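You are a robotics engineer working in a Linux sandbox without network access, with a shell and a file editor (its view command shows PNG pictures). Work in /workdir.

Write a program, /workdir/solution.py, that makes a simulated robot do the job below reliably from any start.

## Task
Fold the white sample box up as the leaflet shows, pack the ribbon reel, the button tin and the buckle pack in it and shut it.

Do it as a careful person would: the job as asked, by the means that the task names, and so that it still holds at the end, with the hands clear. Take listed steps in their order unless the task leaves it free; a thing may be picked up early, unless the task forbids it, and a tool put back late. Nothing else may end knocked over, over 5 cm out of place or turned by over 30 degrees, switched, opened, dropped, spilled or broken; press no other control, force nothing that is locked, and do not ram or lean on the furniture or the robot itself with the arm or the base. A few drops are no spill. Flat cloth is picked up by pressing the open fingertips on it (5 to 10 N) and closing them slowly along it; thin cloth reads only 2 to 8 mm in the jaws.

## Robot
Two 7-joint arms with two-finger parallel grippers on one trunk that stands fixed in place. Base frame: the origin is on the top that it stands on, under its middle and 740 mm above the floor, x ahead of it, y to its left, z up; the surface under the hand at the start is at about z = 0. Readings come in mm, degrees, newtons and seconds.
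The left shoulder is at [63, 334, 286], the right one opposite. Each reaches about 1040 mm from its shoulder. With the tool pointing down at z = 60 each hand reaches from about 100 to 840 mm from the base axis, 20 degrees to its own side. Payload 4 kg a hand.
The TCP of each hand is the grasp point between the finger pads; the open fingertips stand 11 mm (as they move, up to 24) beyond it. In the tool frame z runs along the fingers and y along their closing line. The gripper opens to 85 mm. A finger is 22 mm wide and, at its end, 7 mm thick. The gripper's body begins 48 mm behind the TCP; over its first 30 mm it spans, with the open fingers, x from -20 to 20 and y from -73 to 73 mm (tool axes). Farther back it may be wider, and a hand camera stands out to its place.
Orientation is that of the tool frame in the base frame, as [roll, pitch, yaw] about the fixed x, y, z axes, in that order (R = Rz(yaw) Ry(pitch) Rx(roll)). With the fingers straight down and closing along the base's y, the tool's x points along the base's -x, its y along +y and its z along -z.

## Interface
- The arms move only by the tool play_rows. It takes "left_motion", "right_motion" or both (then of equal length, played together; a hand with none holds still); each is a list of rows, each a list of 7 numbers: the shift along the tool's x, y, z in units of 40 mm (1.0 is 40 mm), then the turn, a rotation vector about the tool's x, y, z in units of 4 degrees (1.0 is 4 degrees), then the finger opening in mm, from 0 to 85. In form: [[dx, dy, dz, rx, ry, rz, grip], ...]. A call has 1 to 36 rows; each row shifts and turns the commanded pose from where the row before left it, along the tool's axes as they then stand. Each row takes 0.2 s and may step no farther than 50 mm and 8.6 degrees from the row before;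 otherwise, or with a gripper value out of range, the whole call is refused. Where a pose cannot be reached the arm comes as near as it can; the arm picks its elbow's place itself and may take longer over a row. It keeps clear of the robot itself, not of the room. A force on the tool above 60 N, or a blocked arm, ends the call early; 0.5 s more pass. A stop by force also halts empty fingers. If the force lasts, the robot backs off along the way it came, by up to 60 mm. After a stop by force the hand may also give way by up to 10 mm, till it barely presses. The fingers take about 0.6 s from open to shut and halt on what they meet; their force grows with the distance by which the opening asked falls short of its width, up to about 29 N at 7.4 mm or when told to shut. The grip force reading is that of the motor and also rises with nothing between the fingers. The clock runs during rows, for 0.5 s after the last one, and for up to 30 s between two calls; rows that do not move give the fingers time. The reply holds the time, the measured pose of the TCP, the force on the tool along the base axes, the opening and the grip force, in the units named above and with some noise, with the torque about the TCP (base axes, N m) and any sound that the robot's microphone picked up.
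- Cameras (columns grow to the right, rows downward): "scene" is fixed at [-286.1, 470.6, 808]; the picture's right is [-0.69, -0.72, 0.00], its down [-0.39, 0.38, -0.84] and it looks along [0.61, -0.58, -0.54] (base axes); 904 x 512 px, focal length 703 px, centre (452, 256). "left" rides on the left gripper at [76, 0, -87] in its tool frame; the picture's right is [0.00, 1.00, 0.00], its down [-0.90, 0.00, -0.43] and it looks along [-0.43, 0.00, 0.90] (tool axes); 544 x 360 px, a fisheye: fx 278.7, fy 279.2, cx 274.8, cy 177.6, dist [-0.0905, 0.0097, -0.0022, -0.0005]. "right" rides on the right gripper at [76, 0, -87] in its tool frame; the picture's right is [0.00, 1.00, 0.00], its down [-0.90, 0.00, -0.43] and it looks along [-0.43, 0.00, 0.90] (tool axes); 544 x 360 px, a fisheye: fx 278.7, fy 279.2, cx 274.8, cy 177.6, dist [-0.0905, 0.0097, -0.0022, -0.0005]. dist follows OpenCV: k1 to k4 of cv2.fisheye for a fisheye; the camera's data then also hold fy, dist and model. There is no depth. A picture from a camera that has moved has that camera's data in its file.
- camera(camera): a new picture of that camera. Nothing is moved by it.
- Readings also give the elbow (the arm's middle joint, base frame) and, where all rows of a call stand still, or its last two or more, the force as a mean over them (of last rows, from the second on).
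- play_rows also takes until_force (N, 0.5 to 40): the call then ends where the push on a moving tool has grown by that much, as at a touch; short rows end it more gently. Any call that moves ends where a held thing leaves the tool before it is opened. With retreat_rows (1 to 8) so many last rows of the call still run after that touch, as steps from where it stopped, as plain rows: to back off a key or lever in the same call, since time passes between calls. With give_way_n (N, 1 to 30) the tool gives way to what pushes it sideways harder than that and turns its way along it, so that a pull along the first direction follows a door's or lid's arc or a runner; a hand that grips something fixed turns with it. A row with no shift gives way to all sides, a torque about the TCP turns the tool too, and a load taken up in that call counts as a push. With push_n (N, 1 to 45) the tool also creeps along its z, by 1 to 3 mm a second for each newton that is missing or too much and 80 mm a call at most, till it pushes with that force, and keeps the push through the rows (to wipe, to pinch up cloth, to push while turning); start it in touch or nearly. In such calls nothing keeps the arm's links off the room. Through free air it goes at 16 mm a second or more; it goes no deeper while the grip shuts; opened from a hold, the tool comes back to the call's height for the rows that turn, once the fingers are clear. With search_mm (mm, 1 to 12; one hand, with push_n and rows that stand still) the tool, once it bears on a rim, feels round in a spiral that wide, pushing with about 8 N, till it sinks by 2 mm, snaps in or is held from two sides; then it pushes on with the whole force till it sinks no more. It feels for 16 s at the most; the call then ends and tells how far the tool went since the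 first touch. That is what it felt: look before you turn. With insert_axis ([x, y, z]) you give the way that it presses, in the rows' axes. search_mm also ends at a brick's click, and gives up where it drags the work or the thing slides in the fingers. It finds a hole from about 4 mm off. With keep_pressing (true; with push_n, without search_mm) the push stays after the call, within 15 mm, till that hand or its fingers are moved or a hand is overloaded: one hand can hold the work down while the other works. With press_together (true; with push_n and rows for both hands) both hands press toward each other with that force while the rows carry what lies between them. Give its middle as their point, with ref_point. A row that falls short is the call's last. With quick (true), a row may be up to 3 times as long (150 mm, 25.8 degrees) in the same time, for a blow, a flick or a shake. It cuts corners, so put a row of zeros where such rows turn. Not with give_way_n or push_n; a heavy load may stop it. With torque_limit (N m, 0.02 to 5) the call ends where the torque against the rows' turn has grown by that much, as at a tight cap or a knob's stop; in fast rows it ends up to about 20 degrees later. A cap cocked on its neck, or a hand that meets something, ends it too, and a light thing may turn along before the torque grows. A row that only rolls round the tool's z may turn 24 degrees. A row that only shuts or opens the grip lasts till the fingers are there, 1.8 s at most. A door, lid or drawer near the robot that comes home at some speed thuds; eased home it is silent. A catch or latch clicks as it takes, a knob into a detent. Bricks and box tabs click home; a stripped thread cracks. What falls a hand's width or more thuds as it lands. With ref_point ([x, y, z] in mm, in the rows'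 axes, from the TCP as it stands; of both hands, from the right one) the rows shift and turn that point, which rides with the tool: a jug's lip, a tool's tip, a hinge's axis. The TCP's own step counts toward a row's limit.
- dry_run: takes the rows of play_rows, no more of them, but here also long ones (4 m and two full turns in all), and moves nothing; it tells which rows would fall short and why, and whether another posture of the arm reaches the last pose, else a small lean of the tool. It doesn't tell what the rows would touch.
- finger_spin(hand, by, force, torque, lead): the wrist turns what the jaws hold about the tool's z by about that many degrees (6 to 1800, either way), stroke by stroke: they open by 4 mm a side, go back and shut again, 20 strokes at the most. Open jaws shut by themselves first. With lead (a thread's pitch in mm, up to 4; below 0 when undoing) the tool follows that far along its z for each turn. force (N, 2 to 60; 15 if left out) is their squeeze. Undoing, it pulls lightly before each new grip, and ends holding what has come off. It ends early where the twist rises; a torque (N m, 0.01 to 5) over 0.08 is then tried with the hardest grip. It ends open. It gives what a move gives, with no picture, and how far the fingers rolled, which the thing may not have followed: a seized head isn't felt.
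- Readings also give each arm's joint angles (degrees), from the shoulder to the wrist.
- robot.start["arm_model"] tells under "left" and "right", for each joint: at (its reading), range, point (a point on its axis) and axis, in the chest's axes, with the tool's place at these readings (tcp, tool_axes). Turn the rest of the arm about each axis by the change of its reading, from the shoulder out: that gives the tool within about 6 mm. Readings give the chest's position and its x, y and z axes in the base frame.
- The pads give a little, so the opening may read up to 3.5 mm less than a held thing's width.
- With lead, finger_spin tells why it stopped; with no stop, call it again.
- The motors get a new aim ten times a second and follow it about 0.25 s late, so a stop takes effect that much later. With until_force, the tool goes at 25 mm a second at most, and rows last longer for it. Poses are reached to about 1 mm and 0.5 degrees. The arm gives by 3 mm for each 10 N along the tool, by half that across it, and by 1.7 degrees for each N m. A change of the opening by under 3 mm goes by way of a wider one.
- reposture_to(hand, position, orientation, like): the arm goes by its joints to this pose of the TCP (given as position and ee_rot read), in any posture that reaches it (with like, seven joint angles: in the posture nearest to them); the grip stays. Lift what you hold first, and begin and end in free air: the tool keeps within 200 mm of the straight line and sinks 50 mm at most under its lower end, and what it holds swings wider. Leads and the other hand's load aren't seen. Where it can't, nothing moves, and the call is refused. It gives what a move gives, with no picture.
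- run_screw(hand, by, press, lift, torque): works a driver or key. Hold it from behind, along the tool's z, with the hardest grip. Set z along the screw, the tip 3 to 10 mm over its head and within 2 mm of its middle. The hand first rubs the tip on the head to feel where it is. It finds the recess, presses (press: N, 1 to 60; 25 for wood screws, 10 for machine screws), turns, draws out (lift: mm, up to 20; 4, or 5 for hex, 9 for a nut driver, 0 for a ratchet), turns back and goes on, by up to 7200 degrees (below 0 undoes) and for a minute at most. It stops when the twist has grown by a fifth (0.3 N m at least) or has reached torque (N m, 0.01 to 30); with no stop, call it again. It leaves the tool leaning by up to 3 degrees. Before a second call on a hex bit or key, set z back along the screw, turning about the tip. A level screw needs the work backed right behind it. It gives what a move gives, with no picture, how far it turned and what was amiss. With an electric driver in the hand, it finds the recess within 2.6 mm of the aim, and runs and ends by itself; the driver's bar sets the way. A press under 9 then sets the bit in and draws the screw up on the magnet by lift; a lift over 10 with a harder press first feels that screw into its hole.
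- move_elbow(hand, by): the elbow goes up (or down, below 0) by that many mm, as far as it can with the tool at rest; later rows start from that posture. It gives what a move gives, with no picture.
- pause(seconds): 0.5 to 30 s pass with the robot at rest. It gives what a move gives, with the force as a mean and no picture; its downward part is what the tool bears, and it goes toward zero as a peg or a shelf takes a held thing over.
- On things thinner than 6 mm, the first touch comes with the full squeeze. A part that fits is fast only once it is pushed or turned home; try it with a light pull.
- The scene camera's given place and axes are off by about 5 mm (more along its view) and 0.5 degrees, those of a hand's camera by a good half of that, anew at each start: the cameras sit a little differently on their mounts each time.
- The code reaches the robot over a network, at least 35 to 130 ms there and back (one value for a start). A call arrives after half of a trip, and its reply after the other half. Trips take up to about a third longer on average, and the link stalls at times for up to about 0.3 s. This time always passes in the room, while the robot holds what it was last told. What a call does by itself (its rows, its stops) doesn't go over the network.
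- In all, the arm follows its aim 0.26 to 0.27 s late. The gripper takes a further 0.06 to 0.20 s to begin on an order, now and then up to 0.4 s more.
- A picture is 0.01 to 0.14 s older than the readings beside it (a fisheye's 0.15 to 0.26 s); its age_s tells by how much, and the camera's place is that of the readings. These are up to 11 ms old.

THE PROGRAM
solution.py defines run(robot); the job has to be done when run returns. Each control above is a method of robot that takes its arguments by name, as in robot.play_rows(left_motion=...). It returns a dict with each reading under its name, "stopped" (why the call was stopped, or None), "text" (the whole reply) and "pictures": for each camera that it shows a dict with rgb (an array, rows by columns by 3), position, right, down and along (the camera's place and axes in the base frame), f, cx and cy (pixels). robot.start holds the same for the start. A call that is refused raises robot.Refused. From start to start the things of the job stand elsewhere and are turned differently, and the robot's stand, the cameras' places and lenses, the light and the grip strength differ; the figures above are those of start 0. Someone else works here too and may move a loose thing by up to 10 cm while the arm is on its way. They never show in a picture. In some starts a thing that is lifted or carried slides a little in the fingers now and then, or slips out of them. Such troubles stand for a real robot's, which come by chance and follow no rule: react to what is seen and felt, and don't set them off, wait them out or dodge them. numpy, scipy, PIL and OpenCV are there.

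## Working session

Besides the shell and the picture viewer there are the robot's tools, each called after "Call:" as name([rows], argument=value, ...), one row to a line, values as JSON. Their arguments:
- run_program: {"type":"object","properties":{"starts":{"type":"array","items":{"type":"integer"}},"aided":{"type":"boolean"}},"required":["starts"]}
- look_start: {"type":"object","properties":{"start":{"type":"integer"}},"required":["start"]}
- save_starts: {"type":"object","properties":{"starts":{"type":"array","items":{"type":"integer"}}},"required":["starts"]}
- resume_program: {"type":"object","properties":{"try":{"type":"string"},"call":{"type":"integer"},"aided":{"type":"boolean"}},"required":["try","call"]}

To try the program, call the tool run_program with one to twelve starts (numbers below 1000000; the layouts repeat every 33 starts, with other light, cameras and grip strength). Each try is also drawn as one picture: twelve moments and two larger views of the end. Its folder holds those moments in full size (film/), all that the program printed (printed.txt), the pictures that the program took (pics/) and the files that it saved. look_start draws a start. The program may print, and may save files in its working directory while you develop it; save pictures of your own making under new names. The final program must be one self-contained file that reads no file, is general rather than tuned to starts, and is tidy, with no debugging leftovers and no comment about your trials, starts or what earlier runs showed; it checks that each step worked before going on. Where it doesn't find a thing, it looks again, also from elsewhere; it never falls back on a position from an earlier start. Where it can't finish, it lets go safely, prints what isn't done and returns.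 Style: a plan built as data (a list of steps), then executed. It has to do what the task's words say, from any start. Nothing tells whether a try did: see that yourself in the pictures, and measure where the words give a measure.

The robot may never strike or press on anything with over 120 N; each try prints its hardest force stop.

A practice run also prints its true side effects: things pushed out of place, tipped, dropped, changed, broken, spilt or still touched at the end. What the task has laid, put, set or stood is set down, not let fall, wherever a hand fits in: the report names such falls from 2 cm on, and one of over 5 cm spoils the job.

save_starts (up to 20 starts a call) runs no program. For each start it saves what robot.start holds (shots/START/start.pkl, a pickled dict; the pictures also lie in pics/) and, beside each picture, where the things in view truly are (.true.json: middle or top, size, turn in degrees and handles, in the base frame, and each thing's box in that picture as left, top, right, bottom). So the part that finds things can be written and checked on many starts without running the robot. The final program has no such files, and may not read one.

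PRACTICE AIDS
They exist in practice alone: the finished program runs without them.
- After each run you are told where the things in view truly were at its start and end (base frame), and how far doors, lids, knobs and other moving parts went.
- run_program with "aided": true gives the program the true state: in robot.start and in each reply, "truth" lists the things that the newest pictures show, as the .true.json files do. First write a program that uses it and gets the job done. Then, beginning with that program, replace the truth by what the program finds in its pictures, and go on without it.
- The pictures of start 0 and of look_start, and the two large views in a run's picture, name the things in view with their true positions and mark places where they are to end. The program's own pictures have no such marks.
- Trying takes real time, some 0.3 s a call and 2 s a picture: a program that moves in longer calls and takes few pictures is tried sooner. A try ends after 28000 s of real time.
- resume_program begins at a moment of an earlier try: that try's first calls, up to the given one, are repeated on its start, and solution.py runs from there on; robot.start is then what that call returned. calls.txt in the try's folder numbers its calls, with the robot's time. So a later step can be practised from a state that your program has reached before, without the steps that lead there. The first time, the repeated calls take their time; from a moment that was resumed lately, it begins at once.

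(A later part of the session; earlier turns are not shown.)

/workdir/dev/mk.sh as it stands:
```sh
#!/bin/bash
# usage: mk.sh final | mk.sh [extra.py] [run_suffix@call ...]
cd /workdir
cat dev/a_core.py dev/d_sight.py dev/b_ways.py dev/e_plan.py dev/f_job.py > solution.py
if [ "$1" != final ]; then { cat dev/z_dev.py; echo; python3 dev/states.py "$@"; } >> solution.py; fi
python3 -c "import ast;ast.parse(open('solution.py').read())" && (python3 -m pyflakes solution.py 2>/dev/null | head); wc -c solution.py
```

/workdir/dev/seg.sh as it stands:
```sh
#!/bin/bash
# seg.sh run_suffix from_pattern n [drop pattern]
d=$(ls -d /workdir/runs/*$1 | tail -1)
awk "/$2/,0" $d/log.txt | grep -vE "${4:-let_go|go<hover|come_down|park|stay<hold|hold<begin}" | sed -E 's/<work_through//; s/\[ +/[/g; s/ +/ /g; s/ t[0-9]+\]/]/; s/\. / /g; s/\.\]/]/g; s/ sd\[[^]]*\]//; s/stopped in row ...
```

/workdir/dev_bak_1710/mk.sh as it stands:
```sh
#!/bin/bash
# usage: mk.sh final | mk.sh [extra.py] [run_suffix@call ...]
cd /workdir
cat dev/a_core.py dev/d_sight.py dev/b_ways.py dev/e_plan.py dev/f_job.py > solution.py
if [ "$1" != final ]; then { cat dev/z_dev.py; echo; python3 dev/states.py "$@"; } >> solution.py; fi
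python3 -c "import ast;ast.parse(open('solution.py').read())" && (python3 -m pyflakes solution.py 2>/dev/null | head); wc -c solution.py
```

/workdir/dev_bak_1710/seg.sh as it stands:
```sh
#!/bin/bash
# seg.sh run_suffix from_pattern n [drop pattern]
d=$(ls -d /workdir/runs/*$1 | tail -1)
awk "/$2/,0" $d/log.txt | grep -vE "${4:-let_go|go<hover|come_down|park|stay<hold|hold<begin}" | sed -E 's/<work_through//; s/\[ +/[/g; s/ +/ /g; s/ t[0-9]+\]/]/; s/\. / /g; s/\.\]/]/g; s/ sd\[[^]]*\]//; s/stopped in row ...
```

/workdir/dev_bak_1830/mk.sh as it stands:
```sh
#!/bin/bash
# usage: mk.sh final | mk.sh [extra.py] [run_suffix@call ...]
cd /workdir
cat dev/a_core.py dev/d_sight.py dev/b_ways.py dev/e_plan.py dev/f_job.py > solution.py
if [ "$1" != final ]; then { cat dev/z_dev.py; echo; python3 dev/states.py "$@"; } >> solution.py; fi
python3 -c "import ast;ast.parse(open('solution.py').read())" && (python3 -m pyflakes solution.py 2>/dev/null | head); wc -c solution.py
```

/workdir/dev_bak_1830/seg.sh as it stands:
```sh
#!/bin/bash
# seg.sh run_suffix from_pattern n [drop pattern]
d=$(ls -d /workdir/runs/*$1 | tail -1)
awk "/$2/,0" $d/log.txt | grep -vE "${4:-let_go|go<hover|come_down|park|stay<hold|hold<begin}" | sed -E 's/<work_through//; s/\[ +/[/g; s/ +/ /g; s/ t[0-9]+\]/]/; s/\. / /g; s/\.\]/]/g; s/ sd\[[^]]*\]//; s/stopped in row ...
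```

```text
truly, at the start (base frame, mm): white sample box middle [198.0, -115.0, 2.0], turned -179.0 degrees; ribbon reel middle [88.0, 169.0, 19.0], turned -100.0 degrees; white sample box inside top [198.0, -116.0, 3.0], turned -179.0 degrees; button tin middle [172.0, 155.0, 18.0], turned -100.0 degrees; buckle pack middle [268.0, 138.0, 18.0], turned -100.0 degrees; sample box leaflet middle [472.0, -141.0, 133.0], turned -97.0 degrees; teal t-shirt middle [527.0, 304.0, 36.0]; white sample box left side middle [321.0, -112.0, 2.0], turned to 0.0 degrees (shut 90.0, open 0.0); sample basket middle [520.0, 300.0, 30.0], turned -90.0 degrees; white sample box left front ear middle [318.0, 0.0, 2.0], turned to -0.0 degrees (shut 90.0, open 0.0); white sample box left back ear middle [323.0, -224.0, 2.0], turned to 0.0 degrees (shut 90.0, open 0.0); white sample box left lid wing middle [315.0, -335.0, 2.0], turned to 0.0 degrees (shut 90.0, open 0.0); white sample box front wall middle [196.0, -2.0, 2.0], turned to -0.0 degrees (shut 90.0, open 0.0); white sample box back wall middle [201.0, -227.0, 2.0], turned to -0.0 degrees (shut 90.0, open 0.0); white sample box wall top middle [195.0, 26.0, 2.0], turned to -0.0 degrees (shut 90.0, open 0.0); white sample box inner wall middle [195.0, 55.0, 2.0], turned to -0.0 degrees (shut 90.0, open 0.0)
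truly, at the end (base frame, mm): white sample box middle [211.0, -273.0, 2.0], turned -160.0 degrees; white sample box back wall middle [240.0, -355.0, 27.0], turned to 87.7 degrees (shut 90.0, open 0.0); white sample box lid middle [213.0, -279.0, 49.0], turned to 94.6 degrees (shut 90.0, open 0.0); white sample box left side middle [302.0, -240.0, 27.0], turned to 89.9 degrees (shut 90.0, open 0.0); white sample box wall top middle [183.0, -194.0, 52.0], turned to 93.0 degrees (shut 90.0, open 0.0); white sample box right side middle [120.0, -305.0, 27.0], turned to 89.8 degrees (shut 90.0, open 0.0); sample box leaflet middle [472.0, -141.0, 133.0], turned -97.0 degrees; white sample box lid flap middle [185.0, -202.0, 25.0], turned to 85.1 degrees (shut 90.0, open 0.0); white sample box inner wall middle [184.0, -197.0, 27.0], turned to 86.2 degrees (shut 90.0, open 0.0); white sample box front wall middle [181.0, -191.0, 27.0], turned to 89.5 degrees (shut 90.0, open 0.0); trimmings board middle [181.0, 153.0, 5.0], turned -100.0 degrees; checked neckerchief middle [542.0, -718.0, 21.0]
truly, parts that move: white sample box left side turns from 90 (shut) to 0 (open) degrees: 0 at the start, 0 to 160.3 on the way, 89.9 at the end; white sample box left front ear turns from 90 (shut) to 0 (open) degrees: -0 at the start, -76.2 to 143.2 on the way, 89.6 at the end; white sample box left back ear turns from 90 (shut) to 0 (open) degrees: 0 at the start, -76.2 to 151.5 on the way, 89.5 at the end; white sample box left lid wing turns from 90 (shut) to 0 (open) degrees: 0 at the start, 0 to 168.6 on the way, 98.1 at the end; white sample box front wall turns from 90 (shut) to 0 (open) degrees: -0 at the start, -0 to 90.5 on the way, 89.5 at the end; white sample box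 back wall turns from 90 (shut) to 0 (open) degrees: -0 at the start, -0.7 to 90.5 on the way, 87.7 at the end; white sample box wall top turns from 90 (shut) to 0 (open) degrees: -0 at the start, -0 to 97.6 on the way, 93 at the end; white sample box inner wall turns from 90 (shut) to 0 (open) degrees: -0 at the start, -1.6 to 109.6 on the way, 86.2 at the end
The box is folded, packed and shut.
calls 577 t852 cpu74 slides 3 maxerr 6.3 short 0

start 57: the program ran to its end; ended at 848 s after 577 calls; force stops 0; side effects: none; picture: runs/082_start57/film.png
truly, at the start (base frame, mm): white sample box middle [313.0, 445.0, 2.0], turned 142.0 degrees; ribbon reel middle [729.0, 587.0, 19.0], turned 49.0 degrees; white sample box inside top [312.0, 443.0, 3.0], turned 142.0 degrees; button tin middle [665.0, 643.0, 18.0], turned 49.0 degrees; buckle pack middle [591.0, 707.0, 18.0], turned 49.0 degrees; sample box leaflet middle [580.0, 182.0, 133.0], turned -131.0 degrees; white sample box left lid wing middle [264.0, 200.0, 2.0], turned to 0.0 degrees (shut 90.0, open 0.0); white sample box left front ear middle [478.0, 458.0, 2.0], turned to -0.0 degrees (shut 90.0, open 0.0); white sample box front wall middle [382.0, 533.0, 2.0], turned to -0.0 degrees (shut 90.0, open 0.0); white sample box wall top middle [400.0, 556.0, 2.0], turned to -0.0 degrees (shut 90.0, open 0.0); white sample box left side middle [409.0, 370.0, 2.0], turned to 0.0 degrees (shut 90.0, open 0.0); white sample box inner wall middle [417.0, 578.0, 2.0], turned to -0.0 degrees (shut 90.0, open 0.0); white sample box left back ear middle [340.0, 282.0, 2.0], turned to 0.0 degrees (shut 90.0, open 0.0); white sample box right front ear middle [286.0, 608.0, 2.0],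 turned to -0.0 degrees (shut 90.0, open 0.0); checked neckerchief middle [228.0, -255.0, 21.0]; white sample box right side middle [217.0, 520.0, 2.0], turned to 0.0 degrees (shut 90.0, open 0.0)
truly, at the end (base frame, mm): sample box leaflet middle [580.0, 182.0, 133.0], turned -131.0 degrees; white sample box wall top middle [259.0, 115.0, 52.0], turned to 92.3 degrees (shut 90.0, open 0.0); white sample box lid middle [293.0, 199.0, 49.0], turned to 94.6 degrees (shut 90.0, open 0.0); white sample box back wall middle [323.0, 274.0, 27.0], turned to 87.7 degrees (shut 90.0, open 0.0); white sample box right side middle [379.0, 156.0, 27.0], turned to 90.1 degrees (shut 90.0, open 0.0); white sample box front wall middle [257.0, 112.0, 27.0], turned to 89.5 degrees (shut 90.0, open 0.0); white sample box inner wall middle [260.0, 119.0, 27.0], turned to 86.9 degrees (shut 90.0, open 0.0); white sample box lid flap middle [262.0, 123.0, 25.0], turned to 85.1 degrees (shut 90.0, open 0.0); white sample box left side middle [201.0, 229.0, 27.0], turned to 90.1 degrees (shut 90.0, open 0.0); white sample box left lid wing middle [209.0, 230.0, 29.0], turned to 97.1 degrees (shut 90.0, open 0.0)
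truly, parts that move: white sample box left lid wing turns from 90 (shut) to 0 (open) degrees: 0 at the start, 0 to 166.8 on the way, 97.1 at the end; white sample box left front ear turns from 90 (shut) to 0 (open) degrees: -0 at the start, -70.7 to 143.9 on the way, 89.6 at the end; white sample box front wall turns from 90 (shut) to 0 (open) degrees: -0 at the start, -0.1 to 90.9 on the way, 89.5 at the end; white sample box wall top turns from 90 (shut) to 0 (open) degrees: -0 at the start, -0 to 97.6 on the way, 92.3 at the end; white sample box left side turns from 90 (shut) to 0 (open) degrees: 0 at the start, 0 to 158.6 on the way, 90.1 at the end; white sample box inner wall turns from 90 (shut) to 0 (open) degrees: -0 at the start, -1.6 to 109.7 on the way, 86.9 at the end; white sample box left back ear turns from 90 (shut) to 0 (open) degrees: 0 at the start, -70.6 to 158 on the way, 89.5 at the end; white sample box right front ear turns from 90 (shut) to 0 (open) degrees: -0 at the start, -76.6 to 144 on the way, 89.6 at the end
The box is folded, packed and shut.
calls 577 t848 cpu105 slides 2 maxerr 4.3 short 0; 526:lids:the flap does not go in

start 58: the program ran to its end; ended at 64 s after 38 calls; force stops 0; side effects: none; picture: runs/082_start58/film.png
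truly, at the start (base frame, mm): white sample box middle [504.0, -285.0, 2.0], turned 29.0 degrees; ribbon reel middle [742.0, -441.0, 19.0], turned 125.0 degrees; white sample box inside top [503.0, -283.0, 3.0], turned 29.0 degrees; button tin middle [672.0, -490.0, 18.0], turned 125.0 degrees; buckle pack middle [592.0, -547.0, 18.0], turned 125.0 degrees; sample box leaflet middle [249.0, -569.0, 133.0], turned 148.0 degrees; white sample box left front ear middle [452.0, -442.0, 2.0], turned to -0.0 degrees (shut 90.0, open 0.0); white sample box right lid wing middle [493.0, -36.0, 2.0], turned to 0.0 degrees (shut 90.0, open 0.0); white sample box right back ear middle [556.0, -128.0, 2.0], turned to 0.0 degrees (shut 90.0, open 0.0); white sample box inner wall middle [586.0, -433.0, 2.0], turned to -0.0 degrees (shut 90.0, open 0.0); white sample box lid middle [397.0, -93.0, 2.0], turned to 0.0 degrees (shut 90.0, open 0.0); white sample box wall top middle [573.0, -408.0, 2.0], turned to -0.0 degrees (shut 90.0, open 0.0); trimmings board middle [664.0, -496.0, 5.0], turned 125.0 degrees; white sample box back wall middle [449.0, -187.0, 2.0], turned to -0.0 degrees (shut 90.0, open 0.0); white sample box front wall middle [559.0, -383.0, 2.0], turned to -0.0 degrees (shut 90.0, open 0.0); white sample box lid flap middle [347.0, -4.0, 2.0], turned to 0.0 degrees (shut 90.0, open 0.0)
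truly, at the end (base frame, mm): white sample box middle [504.0, -285.0, 2.0], turned 29.0 degrees; ribbon reel middle [742.0, -441.0, 19.0], turned 125.0 degrees; white sample box inside top [503.0, -283.0, 3.0], turned 29.0 degrees; button tin middle [672.0, -490.0, 18.0], turned 125.0 degrees; buckle pack middle [592.0, -547.0, 18.0], turned 125.0 degrees; sample box leaflet middle [249.0, -569.0, 133.0], turned 148.0 degrees; white sample box lid flap middle [347.0, -4.0, 2.0], turned to 0.0 degrees (shut 90.0, open 0.0); white sample box left front ear middle [452.0, -442.0, 2.0], turned to -0.0 degrees (shut 90.0, open 0.0); white sample box right lid wing middle [493.0, -36.0, 2.0], turned to 0.0 degrees (shut 90.0, open 0.0); white sample box lid middle [397.0, -93.0, 2.0], turned to 0.0 degrees (shut 90.0, open 0.0); white sample box left side middle [397.0, -344.0, 2.0], turned to 0.0 degrees (shut 90.0, open 0.0); white sample box inner wall middle [586.0, -433.0, 2.0], turned to -0.0 degrees (shut 90.0, open 0.0); white sample box wall top middle [573.0, -408.0, 2.0], turned to -0.0 degrees (shut 90.0, open 0.0)
truly, parts that move: white sample box left front ear turns from 90 (shut) to 0 (open) degrees: -0 at the start, -0 to -0 on the way, -0 at the end; white sample box right lid wing turns from 90 (shut) to 0 (open) degrees: 0 at the start, 0 to 0 on the way, 0 at the end; white sample box right back ear turns from 90 (shut) to 0 (open) degrees: 0 at the start, 0 to 0 on the way, 0 at the end; white sample box inner wall turns from 90 (shut) to 0 (open) degrees: -0 at the start, -0 to -0 on the way, -0 at the end; white sample box lid turns from 90 (shut) to 0 (open) degrees: 0 at the start, 0 to 0 on the way, 0 at the end; white sample box wall top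 turns from 90 (shut) to 0 (open) degrees: -0 at the start, -0 to -0 on the way, -0 at the end; white sample box back wall turns from 90 (shut) to 0 (open) degrees: -0 at the start, -0 to -0 on the way, -0 at the end; white sample box front wall turns from 90 (shut) to 0 (open) degrees: -0 at the start, -0 to -0 on the way, -0 at the end
Stopped: the box, the leaflet or a trimming is not to be seen.  Not done: fold: left side, fold: right side, tuck in: left front ear, tuck in: left back ear, tuck in: right front ear, tuck in: right back ear, curl: front, lock: front, fold: left wing, fold: right wing, fold: flap, swing up: back, pack: ribbon reel, pack: button tin, pack: buckle pack, shut: lid.
calls 38 t63 cpu8 slides 0 maxerr 1.1 short 0

start 59: the program ran to its end; ended at 907 s after 639 calls; force stops 0; side effects: none; picture: runs/082_start59/film.png
truly, at the start (base frame, mm): white sample box middle [288.0, 441.0, 2.0], turned 121.0 degrees; ribbon reel middle [629.0, 611.0, 19.0], turned 48.0 degrees; white sample box inside top [287.0, 440.0, 3.0], turned 121.0 degrees; button tin middle [566.0, 668.0, 18.0], turned 48.0 degrees; buckle pack middle [494.0, 734.0, 18.0], turned 48.0 degrees; sample box leaflet middle [529.0, 180.0, 133.0], turned -131.0 degrees; white sample box right front ear middle [321.0, 604.0, 2.0], turned to -0.0 degrees (shut 90.0, open 0.0); white sample box inner wall middle [433.0, 529.0, 2.0], turned to -0.0 degrees (shut 90.0, open 0.0); white sample box wall top middle [409.0, 515.0, 2.0], turned to -0.0 degrees (shut 90.0, open 0.0); white sample box front wall middle [384.0, 500.0, 2.0], turned to -0.0 degrees (shut 90.0, open 0.0); trimmings board middle [558.0, 675.0, 5.0], turned 48.0 degrees;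 white sample box right side middle [224.0, 545.0, 2.0], turned to -0.0 degrees (shut 90.0, open 0.0); white sample box left back ear middle [256.0, 279.0, 2.0], turned to 0.0 degrees (shut 90.0, open 0.0); white sample box left front ear middle [448.0, 395.0, 2.0], turned to -0.0 degrees (shut 90.0, open 0.0); white sample box left lid wing middle [156.0, 230.0, 2.0], turned to 0.0 degrees (shut 90.0, open 0.0); white sample box left side middle [352.0, 337.0, 2.0], turned to 0.0 degrees (shut 90.0, open 0.0)
truly, at the end (base frame, mm): white sample box middle [233.0, 230.0, 2.0], turned -39.0 degrees; white sample box wall top middle [181.0, 165.0, 52.0], turned to 91.8 degrees (shut 90.0, open 0.0); white sample box front wall middle [179.0, 162.0, 27.0], turned to 89.4 degrees (shut 90.0, open 0.0); white sample box inner wall middle [183.0, 168.0, 27.0], turned to 87.4 degrees (shut 90.0, open 0.0); white sample box lid middle [237.0, 236.0, 49.0], turned to 94.6 degrees (shut 90.0, open 0.0); white sample box right side middle [308.0, 170.0, 27.0], turned to 89.8 degrees (shut 90.0, open 0.0); sample box leaflet middle [529.0, 180.0, 133.0], turned -131.0 degrees; white sample box left side middle [157.0, 290.0, 27.0], turned to 89.8 degrees (shut 90.0, open 0.0); white sample box back wall middle [288.0, 299.0, 27.0], turned to 87.7 degrees (shut 90.0, open 0.0); checked neckerchief middle [228.0, -255.0, 21.0]
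truly, parts that move: white sample box right front ear turns from 90 (shut) to 0 (open) degrees: -0 at the start, -73.6 to 142.8 on the way, 89.6 at the end; white sample box inner wall turns from 90 (shut) to 0 (open) degrees: -0 at the start, -1.6 to 109 on the way, 87.4 at the end; white sample box wall top turns from 90 (shut) to 0 (open) degrees: -0 at the start, -0 to 97 on the way, 91.8 at the end; white sample box front wall turns from 90 (shut) to 0 (open) degrees: -0 at the start, -0 to 90.7 on the way, 89.4 at the end; white sample box right side turns from 90 (shut) to 0 (open) degrees: -0 at the start, -0 to 159.5 on the way, 89.8 at the end; white sample box left back ear turns from 90 (shut) to 0 (open) degrees: 0 at the start, -72 to 154.6 on the way, 89.5 at the end; white sample box left front ear turns from 90 (shut) to 0 (open) degrees: -0 at the start, -72.1 to 146.4 on the way, 89.6 at the end; white sample box left lid wing turns from 90 (shut) to 0 (open) degrees: 0 at the start, 0 to 169.6 on the way, 98.4 at the end
The box is folded, packed and shut.
calls 639 t907 cpu69 slides 2 maxerr 67.8 short 0; 357:lwf:the left wing has not stayed where it sh; 543:lids:the lid catches on something; 586:lids:the flap does not go in

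start 61: the program ran to its end; ended at 772 s after 555 calls; force stops 0; side effects: none; picture: runs/082_start61/film.png
truly, at the start (base frame, mm): white sample box middle [499.0, -244.0, 2.0], turned 6.0 degrees; ribbon reel middle [789.0, -525.0, 19.0], turned 122.0 degrees; white sample box inside top [499.0, -242.0, 3.0], turned 6.0 degrees; button tin middle [716.0, -570.0, 18.0], turned 122.0 degrees; buckle pack middle [633.0, -622.0, 18.0], turned 122.0 degrees; sample box leaflet middle [279.0, -593.0, 133.0], turned 136.0 degrees; white sample box right lid wing middle [587.0, -11.0, 2.0], turned to 0.0 degrees (shut 90.0, open 0.0); white sample box lid middle [476.0, -26.0, 2.0], turned to -0.0 degrees (shut 90.0, open 0.0); white sample box right back ear middle [608.0, -120.0, 2.0], turned to 0.0 degrees (shut 90.0, open 0.0); white sample box back wall middle [487.0, -133.0, 2.0], turned to -0.0 degrees (shut 90.0, open 0.0); white sample box lid flap middle [465.0, 76.0, 2.0], turned to 0.0 degrees (shut 90.0, open 0.0); white sample box left lid wing middle [364.0, -35.0, 2.0], turned to 0.0 degrees (shut 90.0, open 0.0); white sample box left front ear middle [390.0, -369.0, 2.0], turned to -0.0 degrees (shut 90.0, open 0.0); white sample box inner wall middle [517.0, -413.0, 2.0], turned to -0.0 degrees (shut 90.0, open 0.0); white sample box left back ear middle [366.0, -146.0, 2.0], turned to 0.0 degrees (shut 90.0, open 0.0); white sample box wall top middle [514.0, -385.0, 2.0], turned to -0.0 degrees (shut 90.0, open 0.0)
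truly, at the end (base frame, mm): white sample box middle [435.0, -195.0, 2.0], turned -151.0 degrees; white sample box right lid wing middle [359.0, -241.0, 29.0], turned to 98.1 degrees (shut 90.0, open 0.0); white sample box right side middle [351.0, -241.0, 27.0], turned to 89.8 degrees (shut 90.0, open 0.0); white sample box lid middle [439.0, -201.0, 49.0], turned to 94.6 degrees (shut 90.0, open 0.0); white sample box back wall middle [477.0, -272.0, 27.0], turned to 87.7 degrees (shut 90.0, open 0.0); white sample box wall top middle [395.0, -121.0, 52.0], turned to 91.2 degrees (shut 90.0, open 0.0); white sample box lid flap middle [399.0, -129.0, 25.0], turned to 85.1 degrees (shut 90.0, open 0.0); white sample box inner wall middle [397.0, -125.0, 27.0], turned to 88.0 degrees (shut 90.0, open 0.0); sample box leaflet middle [279.0, -593.0, 133.0], turned 136.0 degrees; white sample box front wall middle [394.0, -119.0, 27.0], turned to 89.4 degrees (shut 90.0, open 0.0); white sample box left lid wing middle [516.0, -156.0, 29.0], turned to 96.8 degrees (shut 90.0, open 0.0); white sample box left side middle [520.0, -148.0, 27.0], turned to 89.8 degrees (shut 90.0, open 0.0)
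truly, parts that move: white sample box right lid wing turns from 90 (shut) to 0 (open) degrees: 0 at the start, 0 to 168.9 on the way, 98.1 at the end; white sample box lid turns from 90 (shut) to 0 (open) degrees: -0 at the start, -1.8 to 94.6 on the way, 94.6 at the end; white sample box right back ear turns from 90 (shut) to 0 (open) degrees: 0 at the start, -72.7 to 158.5 on the way, 89.5 at the end; white sample box back wall turns from 90 (shut) to 0 (open) degrees: -0 at the start, -0.2 to 90.5 on the way, 87.7 at the end; white sample box lid flap turns from 90 (shut) to 0 (open) degrees: 0 at the start, 0 to 115.5 on the way, 85.1 at the end; white sample box left lid wing turns from 90 (shut) to 0 (open) degrees: 0 at the start, 0 to 167.7 on the way, 96.8 at the end; white sample box left front ear turns from 90 (shut) to 0 (open) degrees: -0 at the start, -72 to 143.3 on the way, 89.6 at the end; white sample box inner wall turns from 90 (shut) to 0 (open) degrees: -0 at the start, -1.6 to 109.9 on the way, 88 at the end
The box is folded, packed and shut.
calls 555 t772 cpu97 slides 1 maxerr 3.3 short 0; 260:frontl:the tabs have not clicked in

start 62: the program ran to its end; ended at 819 s after 577 calls; force stops 0; side effects: none; picture: runs/082_start62/film.png
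truly, at the start (base frame, mm): white sample box middle [521.0, -331.0, 2.0], turned 11.0 degrees; ribbon reel middle [684.0, -570.0, 19.0], turned -46.0 degrees; white sample box inside top [520.0, -329.0, 3.0], turned 11.0 degrees; button tin middle [745.0, -511.0, 18.0], turned -46.0 degrees; buckle pack middle [815.0, -442.0, 18.0], turned -46.0 degrees; sample box leaflet middle [279.0, -523.0, 133.0], turned 118.0 degrees; white sample box left front ear middle [423.0, -465.0, 2.0], turned to -0.0 degrees (shut 90.0, open 0.0); white sample box inner wall middle [553.0, -497.0, 2.0], turned to -0.0 degrees (shut 90.0, open 0.0); white sample box wall top middle [548.0, -469.0, 2.0], turned to -0.0 degrees (shut 90.0, open 0.0); white sample box lid flap middle [459.0, -15.0, 2.0], turned to 0.0 degrees (shut 90.0, open 0.0); white sample box right lid wing middle [588.0, -91.0, 2.0], turned to 0.0 degrees (shut 90.0, open 0.0); white sample box front wall middle [542.0, -441.0, 2.0], turned to -0.0 degrees (shut 90.0, open 0.0); white sample box lid middle [479.0, -116.0, 2.0], turned to -0.0 degrees (shut 90.0, open 0.0); white sample box right back ear middle [619.0, -198.0, 2.0], turned to 0.0 degrees (shut 90.0, open 0.0); teal t-shirt middle [549.0, -871.0, 36.0]; white sample box left side middle [401.0, -354.0, 2.0], turned to 0.0 degrees (shut 90.0, open 0.0)
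truly, at the end (base frame, mm): white sample box middle [483.0, -173.0, 2.0], turned 54.0 degrees; white sample box wall top middle [551.0, -222.0, 52.0], turned to 91.7 degrees (shut 90.0, open 0.0); white sample box right back ear middle [455.0, -69.0, 27.0], turned to 89.5 degrees (shut 90.0, open 0.0); white sample box right lid wing middle [532.0, -98.0, 29.0], turned to 97.7 degrees (shut 90.0, open 0.0); white sample box right side middle [539.0, -95.0, 27.0], turned to 89.6 degrees (shut 90.0, open 0.0); white sample box lid middle [478.0, -169.0, 49.0], turned to 93.9 degrees (shut 90.0, open 0.0); white sample box front wall middle [553.0, -224.0, 27.0], turned to 89.4 degrees (shut 90.0, open 0.0); white sample box back wall middle [412.0, -122.0, 27.0], turned to 88.5 degrees (shut 90.0, open 0.0); white sample box inner wall middle [548.0, -220.0, 27.0], turned to 87.5 degrees (shut 90.0, open 0.0); white sample box left side middle [426.0, -251.0, 27.0], turned to 89.9 degrees (shut 90.0, open 0.0); trimmings board middle [752.0, -504.0, 5.0], turned -46.0 degrees; sample box leaflet middle [279.0, -523.0, 133.0], turned 118.0 degrees
truly, parts that move: white sample box left front ear turns from 90 (shut) to 0 (open) degrees: -0 at the start, -75.1 to 151.4 on the way, 89.6 at the end; white sample box inner wall turns from 90 (shut) to 0 (open) degrees: -0 at the start, -0.4 to 108.8 on the way, 87.5 at the end; white sample box wall top turns from 90 (shut) to 0 (open) degrees: -0 at the start, -0 to 96.6 on the way, 91.7 at the end; white sample box lid flap turns from 90 (shut) to 0 (open) degrees: 0 at the start, 0 to 113.5 on the way, 86 at the end; white sample box right lid wing turns from 90 (shut) to 0 (open) degrees: 0 at the start, 0 to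 167.9 on the way, 97.7 at the end; white sample box front wall turns from 90 (shut) to 0 (open) degrees: -0 at the start, -0 to 90.4 on the way, 89.4 at the end; white sample box lid turns from 90 (shut) to 0 (open) degrees: -0 at the start, -0.6 to 93.9 on the way, 93.9 at the end; white sample box right back ear turns from 90 (shut) to 0 (open) degrees: 0 at the start, -71.2 to 147.4 on the way, 89.5 at the end
The box is folded, packed and shut.
calls 577 t819 cpu110 slides 1 maxerr 3.6 short 0; 463:btp:the button tin is not in the fingers
```

```bash
cd /workdir; dev/mk.sh final >/dev/null; D='let_go|go<hover|stay<hold|hold<begin|reach<|<reach|raise_el|park|release|search|likeliest|come_down|move<begin|travel'; for s in 46 52 57 48; do W=150 dev/seg.sh 082_start$s "== shut" 16 "$D" | grep -v "^ fit" | head -12; grep -B8 -m1 "move<shut" runs/082_start$s/log.txt | grep fit@ | tail -1 | cut -c1-120; done
```

```text
== shut: lid at call 560, box [231.7 75.6 -19.7]
 [576] move<shut L[46 113.1 55.3] F[0.5 3.1 -1.7] g0 E24/72 H20 | rbe=90 back=89 lbe=90
 [577] shut L[44.5 50 110.5] F[-0 1.6 1.3] g0 E16/70 H20 | back=90 lid=55
 [578] move<shut R[42.4 -139.3 97.7] F[-0 0.3 0.2] g0 | 
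 [579] move<shut L[44.8 45 105.3] F[0.8 0.2 1.2] g0 | lid=60
 [580] move<shut R[43 -79.8 85.6] F[1.2 -2.4 -1.3] g0 | flap=101
 [581] shut L[45.5 41.5 97.8] F[0.8 1.9 3.4] g0 | lid=67 flap=113
 [582] move<shut R[42.7 -84 85.9] F[-0.9 -1.9 -1 ] g0 | flap=109
 [583] shut L[45.9 39.6 92.8] F[-0.1 4.4 6.3] g0 | lid=73 flap=114
 [584] move<shut R[41.3 -86.1 84.9] F[-0.2 -2.9 -1.5] g0 | 
 [585] shut L[45.5 38.7 90.3] F[-0.4 1.9 3.4] g0 touch | back=88 lid=80 flap=106
 [586] move<shut R[42.9 -138.9 104.6] F[-0.1 -0 -0.8] g0 | flap=94
  fit@573 share 0.76 n371 moved[ 0.1  0.7 -0.1] sd[0.5 0.4 0.2] ERR[-1.3 -0.2  0.2] 
== shut: lid at call 584, box [289.2 117.8 376.9]
 [602] move<shut L[45.1 113.6 57.2] F[-0.8 2.7 -0.8] g0 E116/40 H20 | rbe=89 back=87
 [603] shut L[48.8 53.2 114.8] F[-0.4 0.8 0.4] g0 E81/40 H20 | back=90 lid=51
 [604] move<shut R[-1.8 -140.6 93.8] F[-1.1 -0.2 0.5] g0 E81/78 | 
 [605] move<shut L[49.4 44.6 105.2] F[0.2 0.6 1.2] g0 E86/78 | lid=60
 [606] move<shut R[-2.2 -79.8 85.8] F[0.9 -2.8 0.4] g0 E83/83 | lid=58 flap=101
 [607] shut L[49.2 42.4 100.2] F[0.1 3.4 4.6] g0 E86/81 | lid=64 flap=110
 [608] move<shut R[0.7 -82.8 85.3] F[0 -2.1 0.3] g0 E86/72 | flap=107
 [609] shut L[49.7 38.8 93.6] F[-1.7 4.2 7.7] g0 E87/71 | lid=72 flap=115
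 [610] move<shut R[0.5 -87.2 85 ] F[1.5 -1.4 -0.4] g0 E87/62 | flap=111
 [611] shut L[50.6 38 89.2] F[-0.4 3.2 2.7] g0 E87/64 touch | back=89 lid=80 flap=108
 [612] move<shut R[0 -139.9 103.5] F[0.5 -1 -0.3] g0 E86/74 | flap=95
  fit@599 share 0.78 n410 moved[ 0.1  2.  -0.1] sd[0.5 0.5 0.2] ERR[ 0.7 -1.1  0.4] 
== shut: lid at call 498, box [290.1 194.3 -22 ]
 [516] move<shut L[0.1 112.9 56.4] F[-0.1 2.6 -1.5] g0 H20 | lid=-0 back=86
 [517] shut L[0.3 50.7 112.9] F[-0.5 1.5 1.6] g0 H19 | lid=52 back=90
 [518] move<shut R[-7.2 -140.9 94.2] F[0.7 1 -0.1] g0 E10/77 | 
 [519] move<shut L[-0.3 43.8 104.8] F[0.7 0.7 0.8] g0 E12/76 | lid=60
 [520] move<shut R[-6.8 -80.6 86.8] F[1.1 -2.9 0.6] g0 E12/81 | flap=103 lid=59
 [521] shut L[0.3 41 99 ] F[-1.3 3.7 4.1] g0 E14/81 | flap=113 lid=66
 [522] move<shut R[-7.2 -82.3 86.4] F[0.2 -2.2 -1.1] g0 E14/73 | 
 [523] shut L[0.4 39.3 92.8] F[1 2.3 9.2] g0 E16/73 | flap=118 lid=74
 [524] move<shut R[-6.8 -87.1 85.1] F[-1 -1.3 -1.9] g0 E14/66 | flap=112
 [525] shut L[0.3 39.3 90 ] F[0 3.5 2.8] g0 E18/70 touch | flap=105 lid=81 back=87
 [526] move<shut R[-7 -138.2 101.7] F[0.1 -0.7 0 ] g0 E18/76 | flap=93
  fit@513 share 0.71 n302 moved[ 1.4 -0.6  0.1] sd[0.7 0.4 0.2] ERR[-0.1  1.1 -0.1] 
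== shut: lid at call 442, box [304.5 276 -25.6]
 [463] move<shut L[-0.3 112.9 54.3] F[-1.1 3 -1.2] g0 H20 | lbe=90 lid=3 back=89 rbe=90
 [464] shut L[-0.3 51.6 112 ] F[-0.3 0.4 1.3] g0 H20 | lid=54
 [465] move<shut R[-7 -141.9 92.9] F[0.4 0.3 -0.1] g0 E12/65 | 
 [466] move<shut L[0.1 44.7 104.2] F[1 1.4 0.8] g0 E12/61 | lid=62
 [467] move<shut R[-6.3 -81 85.9] F[-0.3 -1.5 0 ] g0 E12/64 | flap=102
 [468] shut L[-0.2 41.8 99.2] F[1.1 3.4 5.4] g0 E13/64 | lid=66 flap=111
 [469] move<shut R[-7.8 -82.6 85.9] F[-0.7 -2.3 -1.9] g0 | 
 [470] shut L[-0.9 39 93 ] F[-0.6 2.6 10.4] g0 E9/61 | lid=73 flap=116
 [471] move<shut R[-6.3 -86.3 85.4] F[0.9 -2.9 -1.8] g0 | flap=114
 [472] shut L[-0.3 39.2 90.2] F[-0.7 2.9 3.2] g0 touch | lid=81 flap=106 back=87
 [473] move<shut R[-8.2 -139 103.6] F[-0.2 0.5 0.1] g0 E11/66 | flap=94
  fit@460 share 0.74 n466 moved[-0.2 -1.2 -0. ] sd[0.7 1.  0.2] ERR[-0.7 -1.2 -0.3] 
```

```bash
cd /workdir; grep -vE "look_round|rise" runs/082_start58/log.txt | cut -c1-160 | head -20
```

```text
  fit@17 share 0.97 n1106 moved[-0.6  2.8  0.2] sd[0.5 0.3 0.1] ERR[0.4 0.8 0.2] 
  find ribbon reel@17 [ 745. -440.    0.] score 0.77 true [742.0, -441.0, 19.0] yaw 125.0 tilt 0
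  find button tin@17 [ 679. -488.    0.] score 0.45 true [672.0, -490.0, 18.0] yaw 125.0 tilt 0
  find buckle pack@17 [ 593. -546.  124.] score 0.66 true [592.0, -547.0, 18.0] yaw 125.0 tilt 0
  fit@38 share 0.97 n2479 moved[-0.5  1.  -0.8] sd[0.3 0.2 0. ] ERR[0.5 1.  0.2] 
  find ribbon reel@38 [ 745. -440.    0.] score 0.75 true [742.0, -441.0, 19.0] yaw 125.0 tilt 0
  find button tin@38 [ 680. -487.    0.] score 0.43 true [672.0, -490.0, 18.0] yaw 125.0 tilt 0
  find buckle pack@38 [ 593. -546.  124.] score 0.65 true [592.0, -547.0, 18.0] yaw 125.0 tilt 0
```

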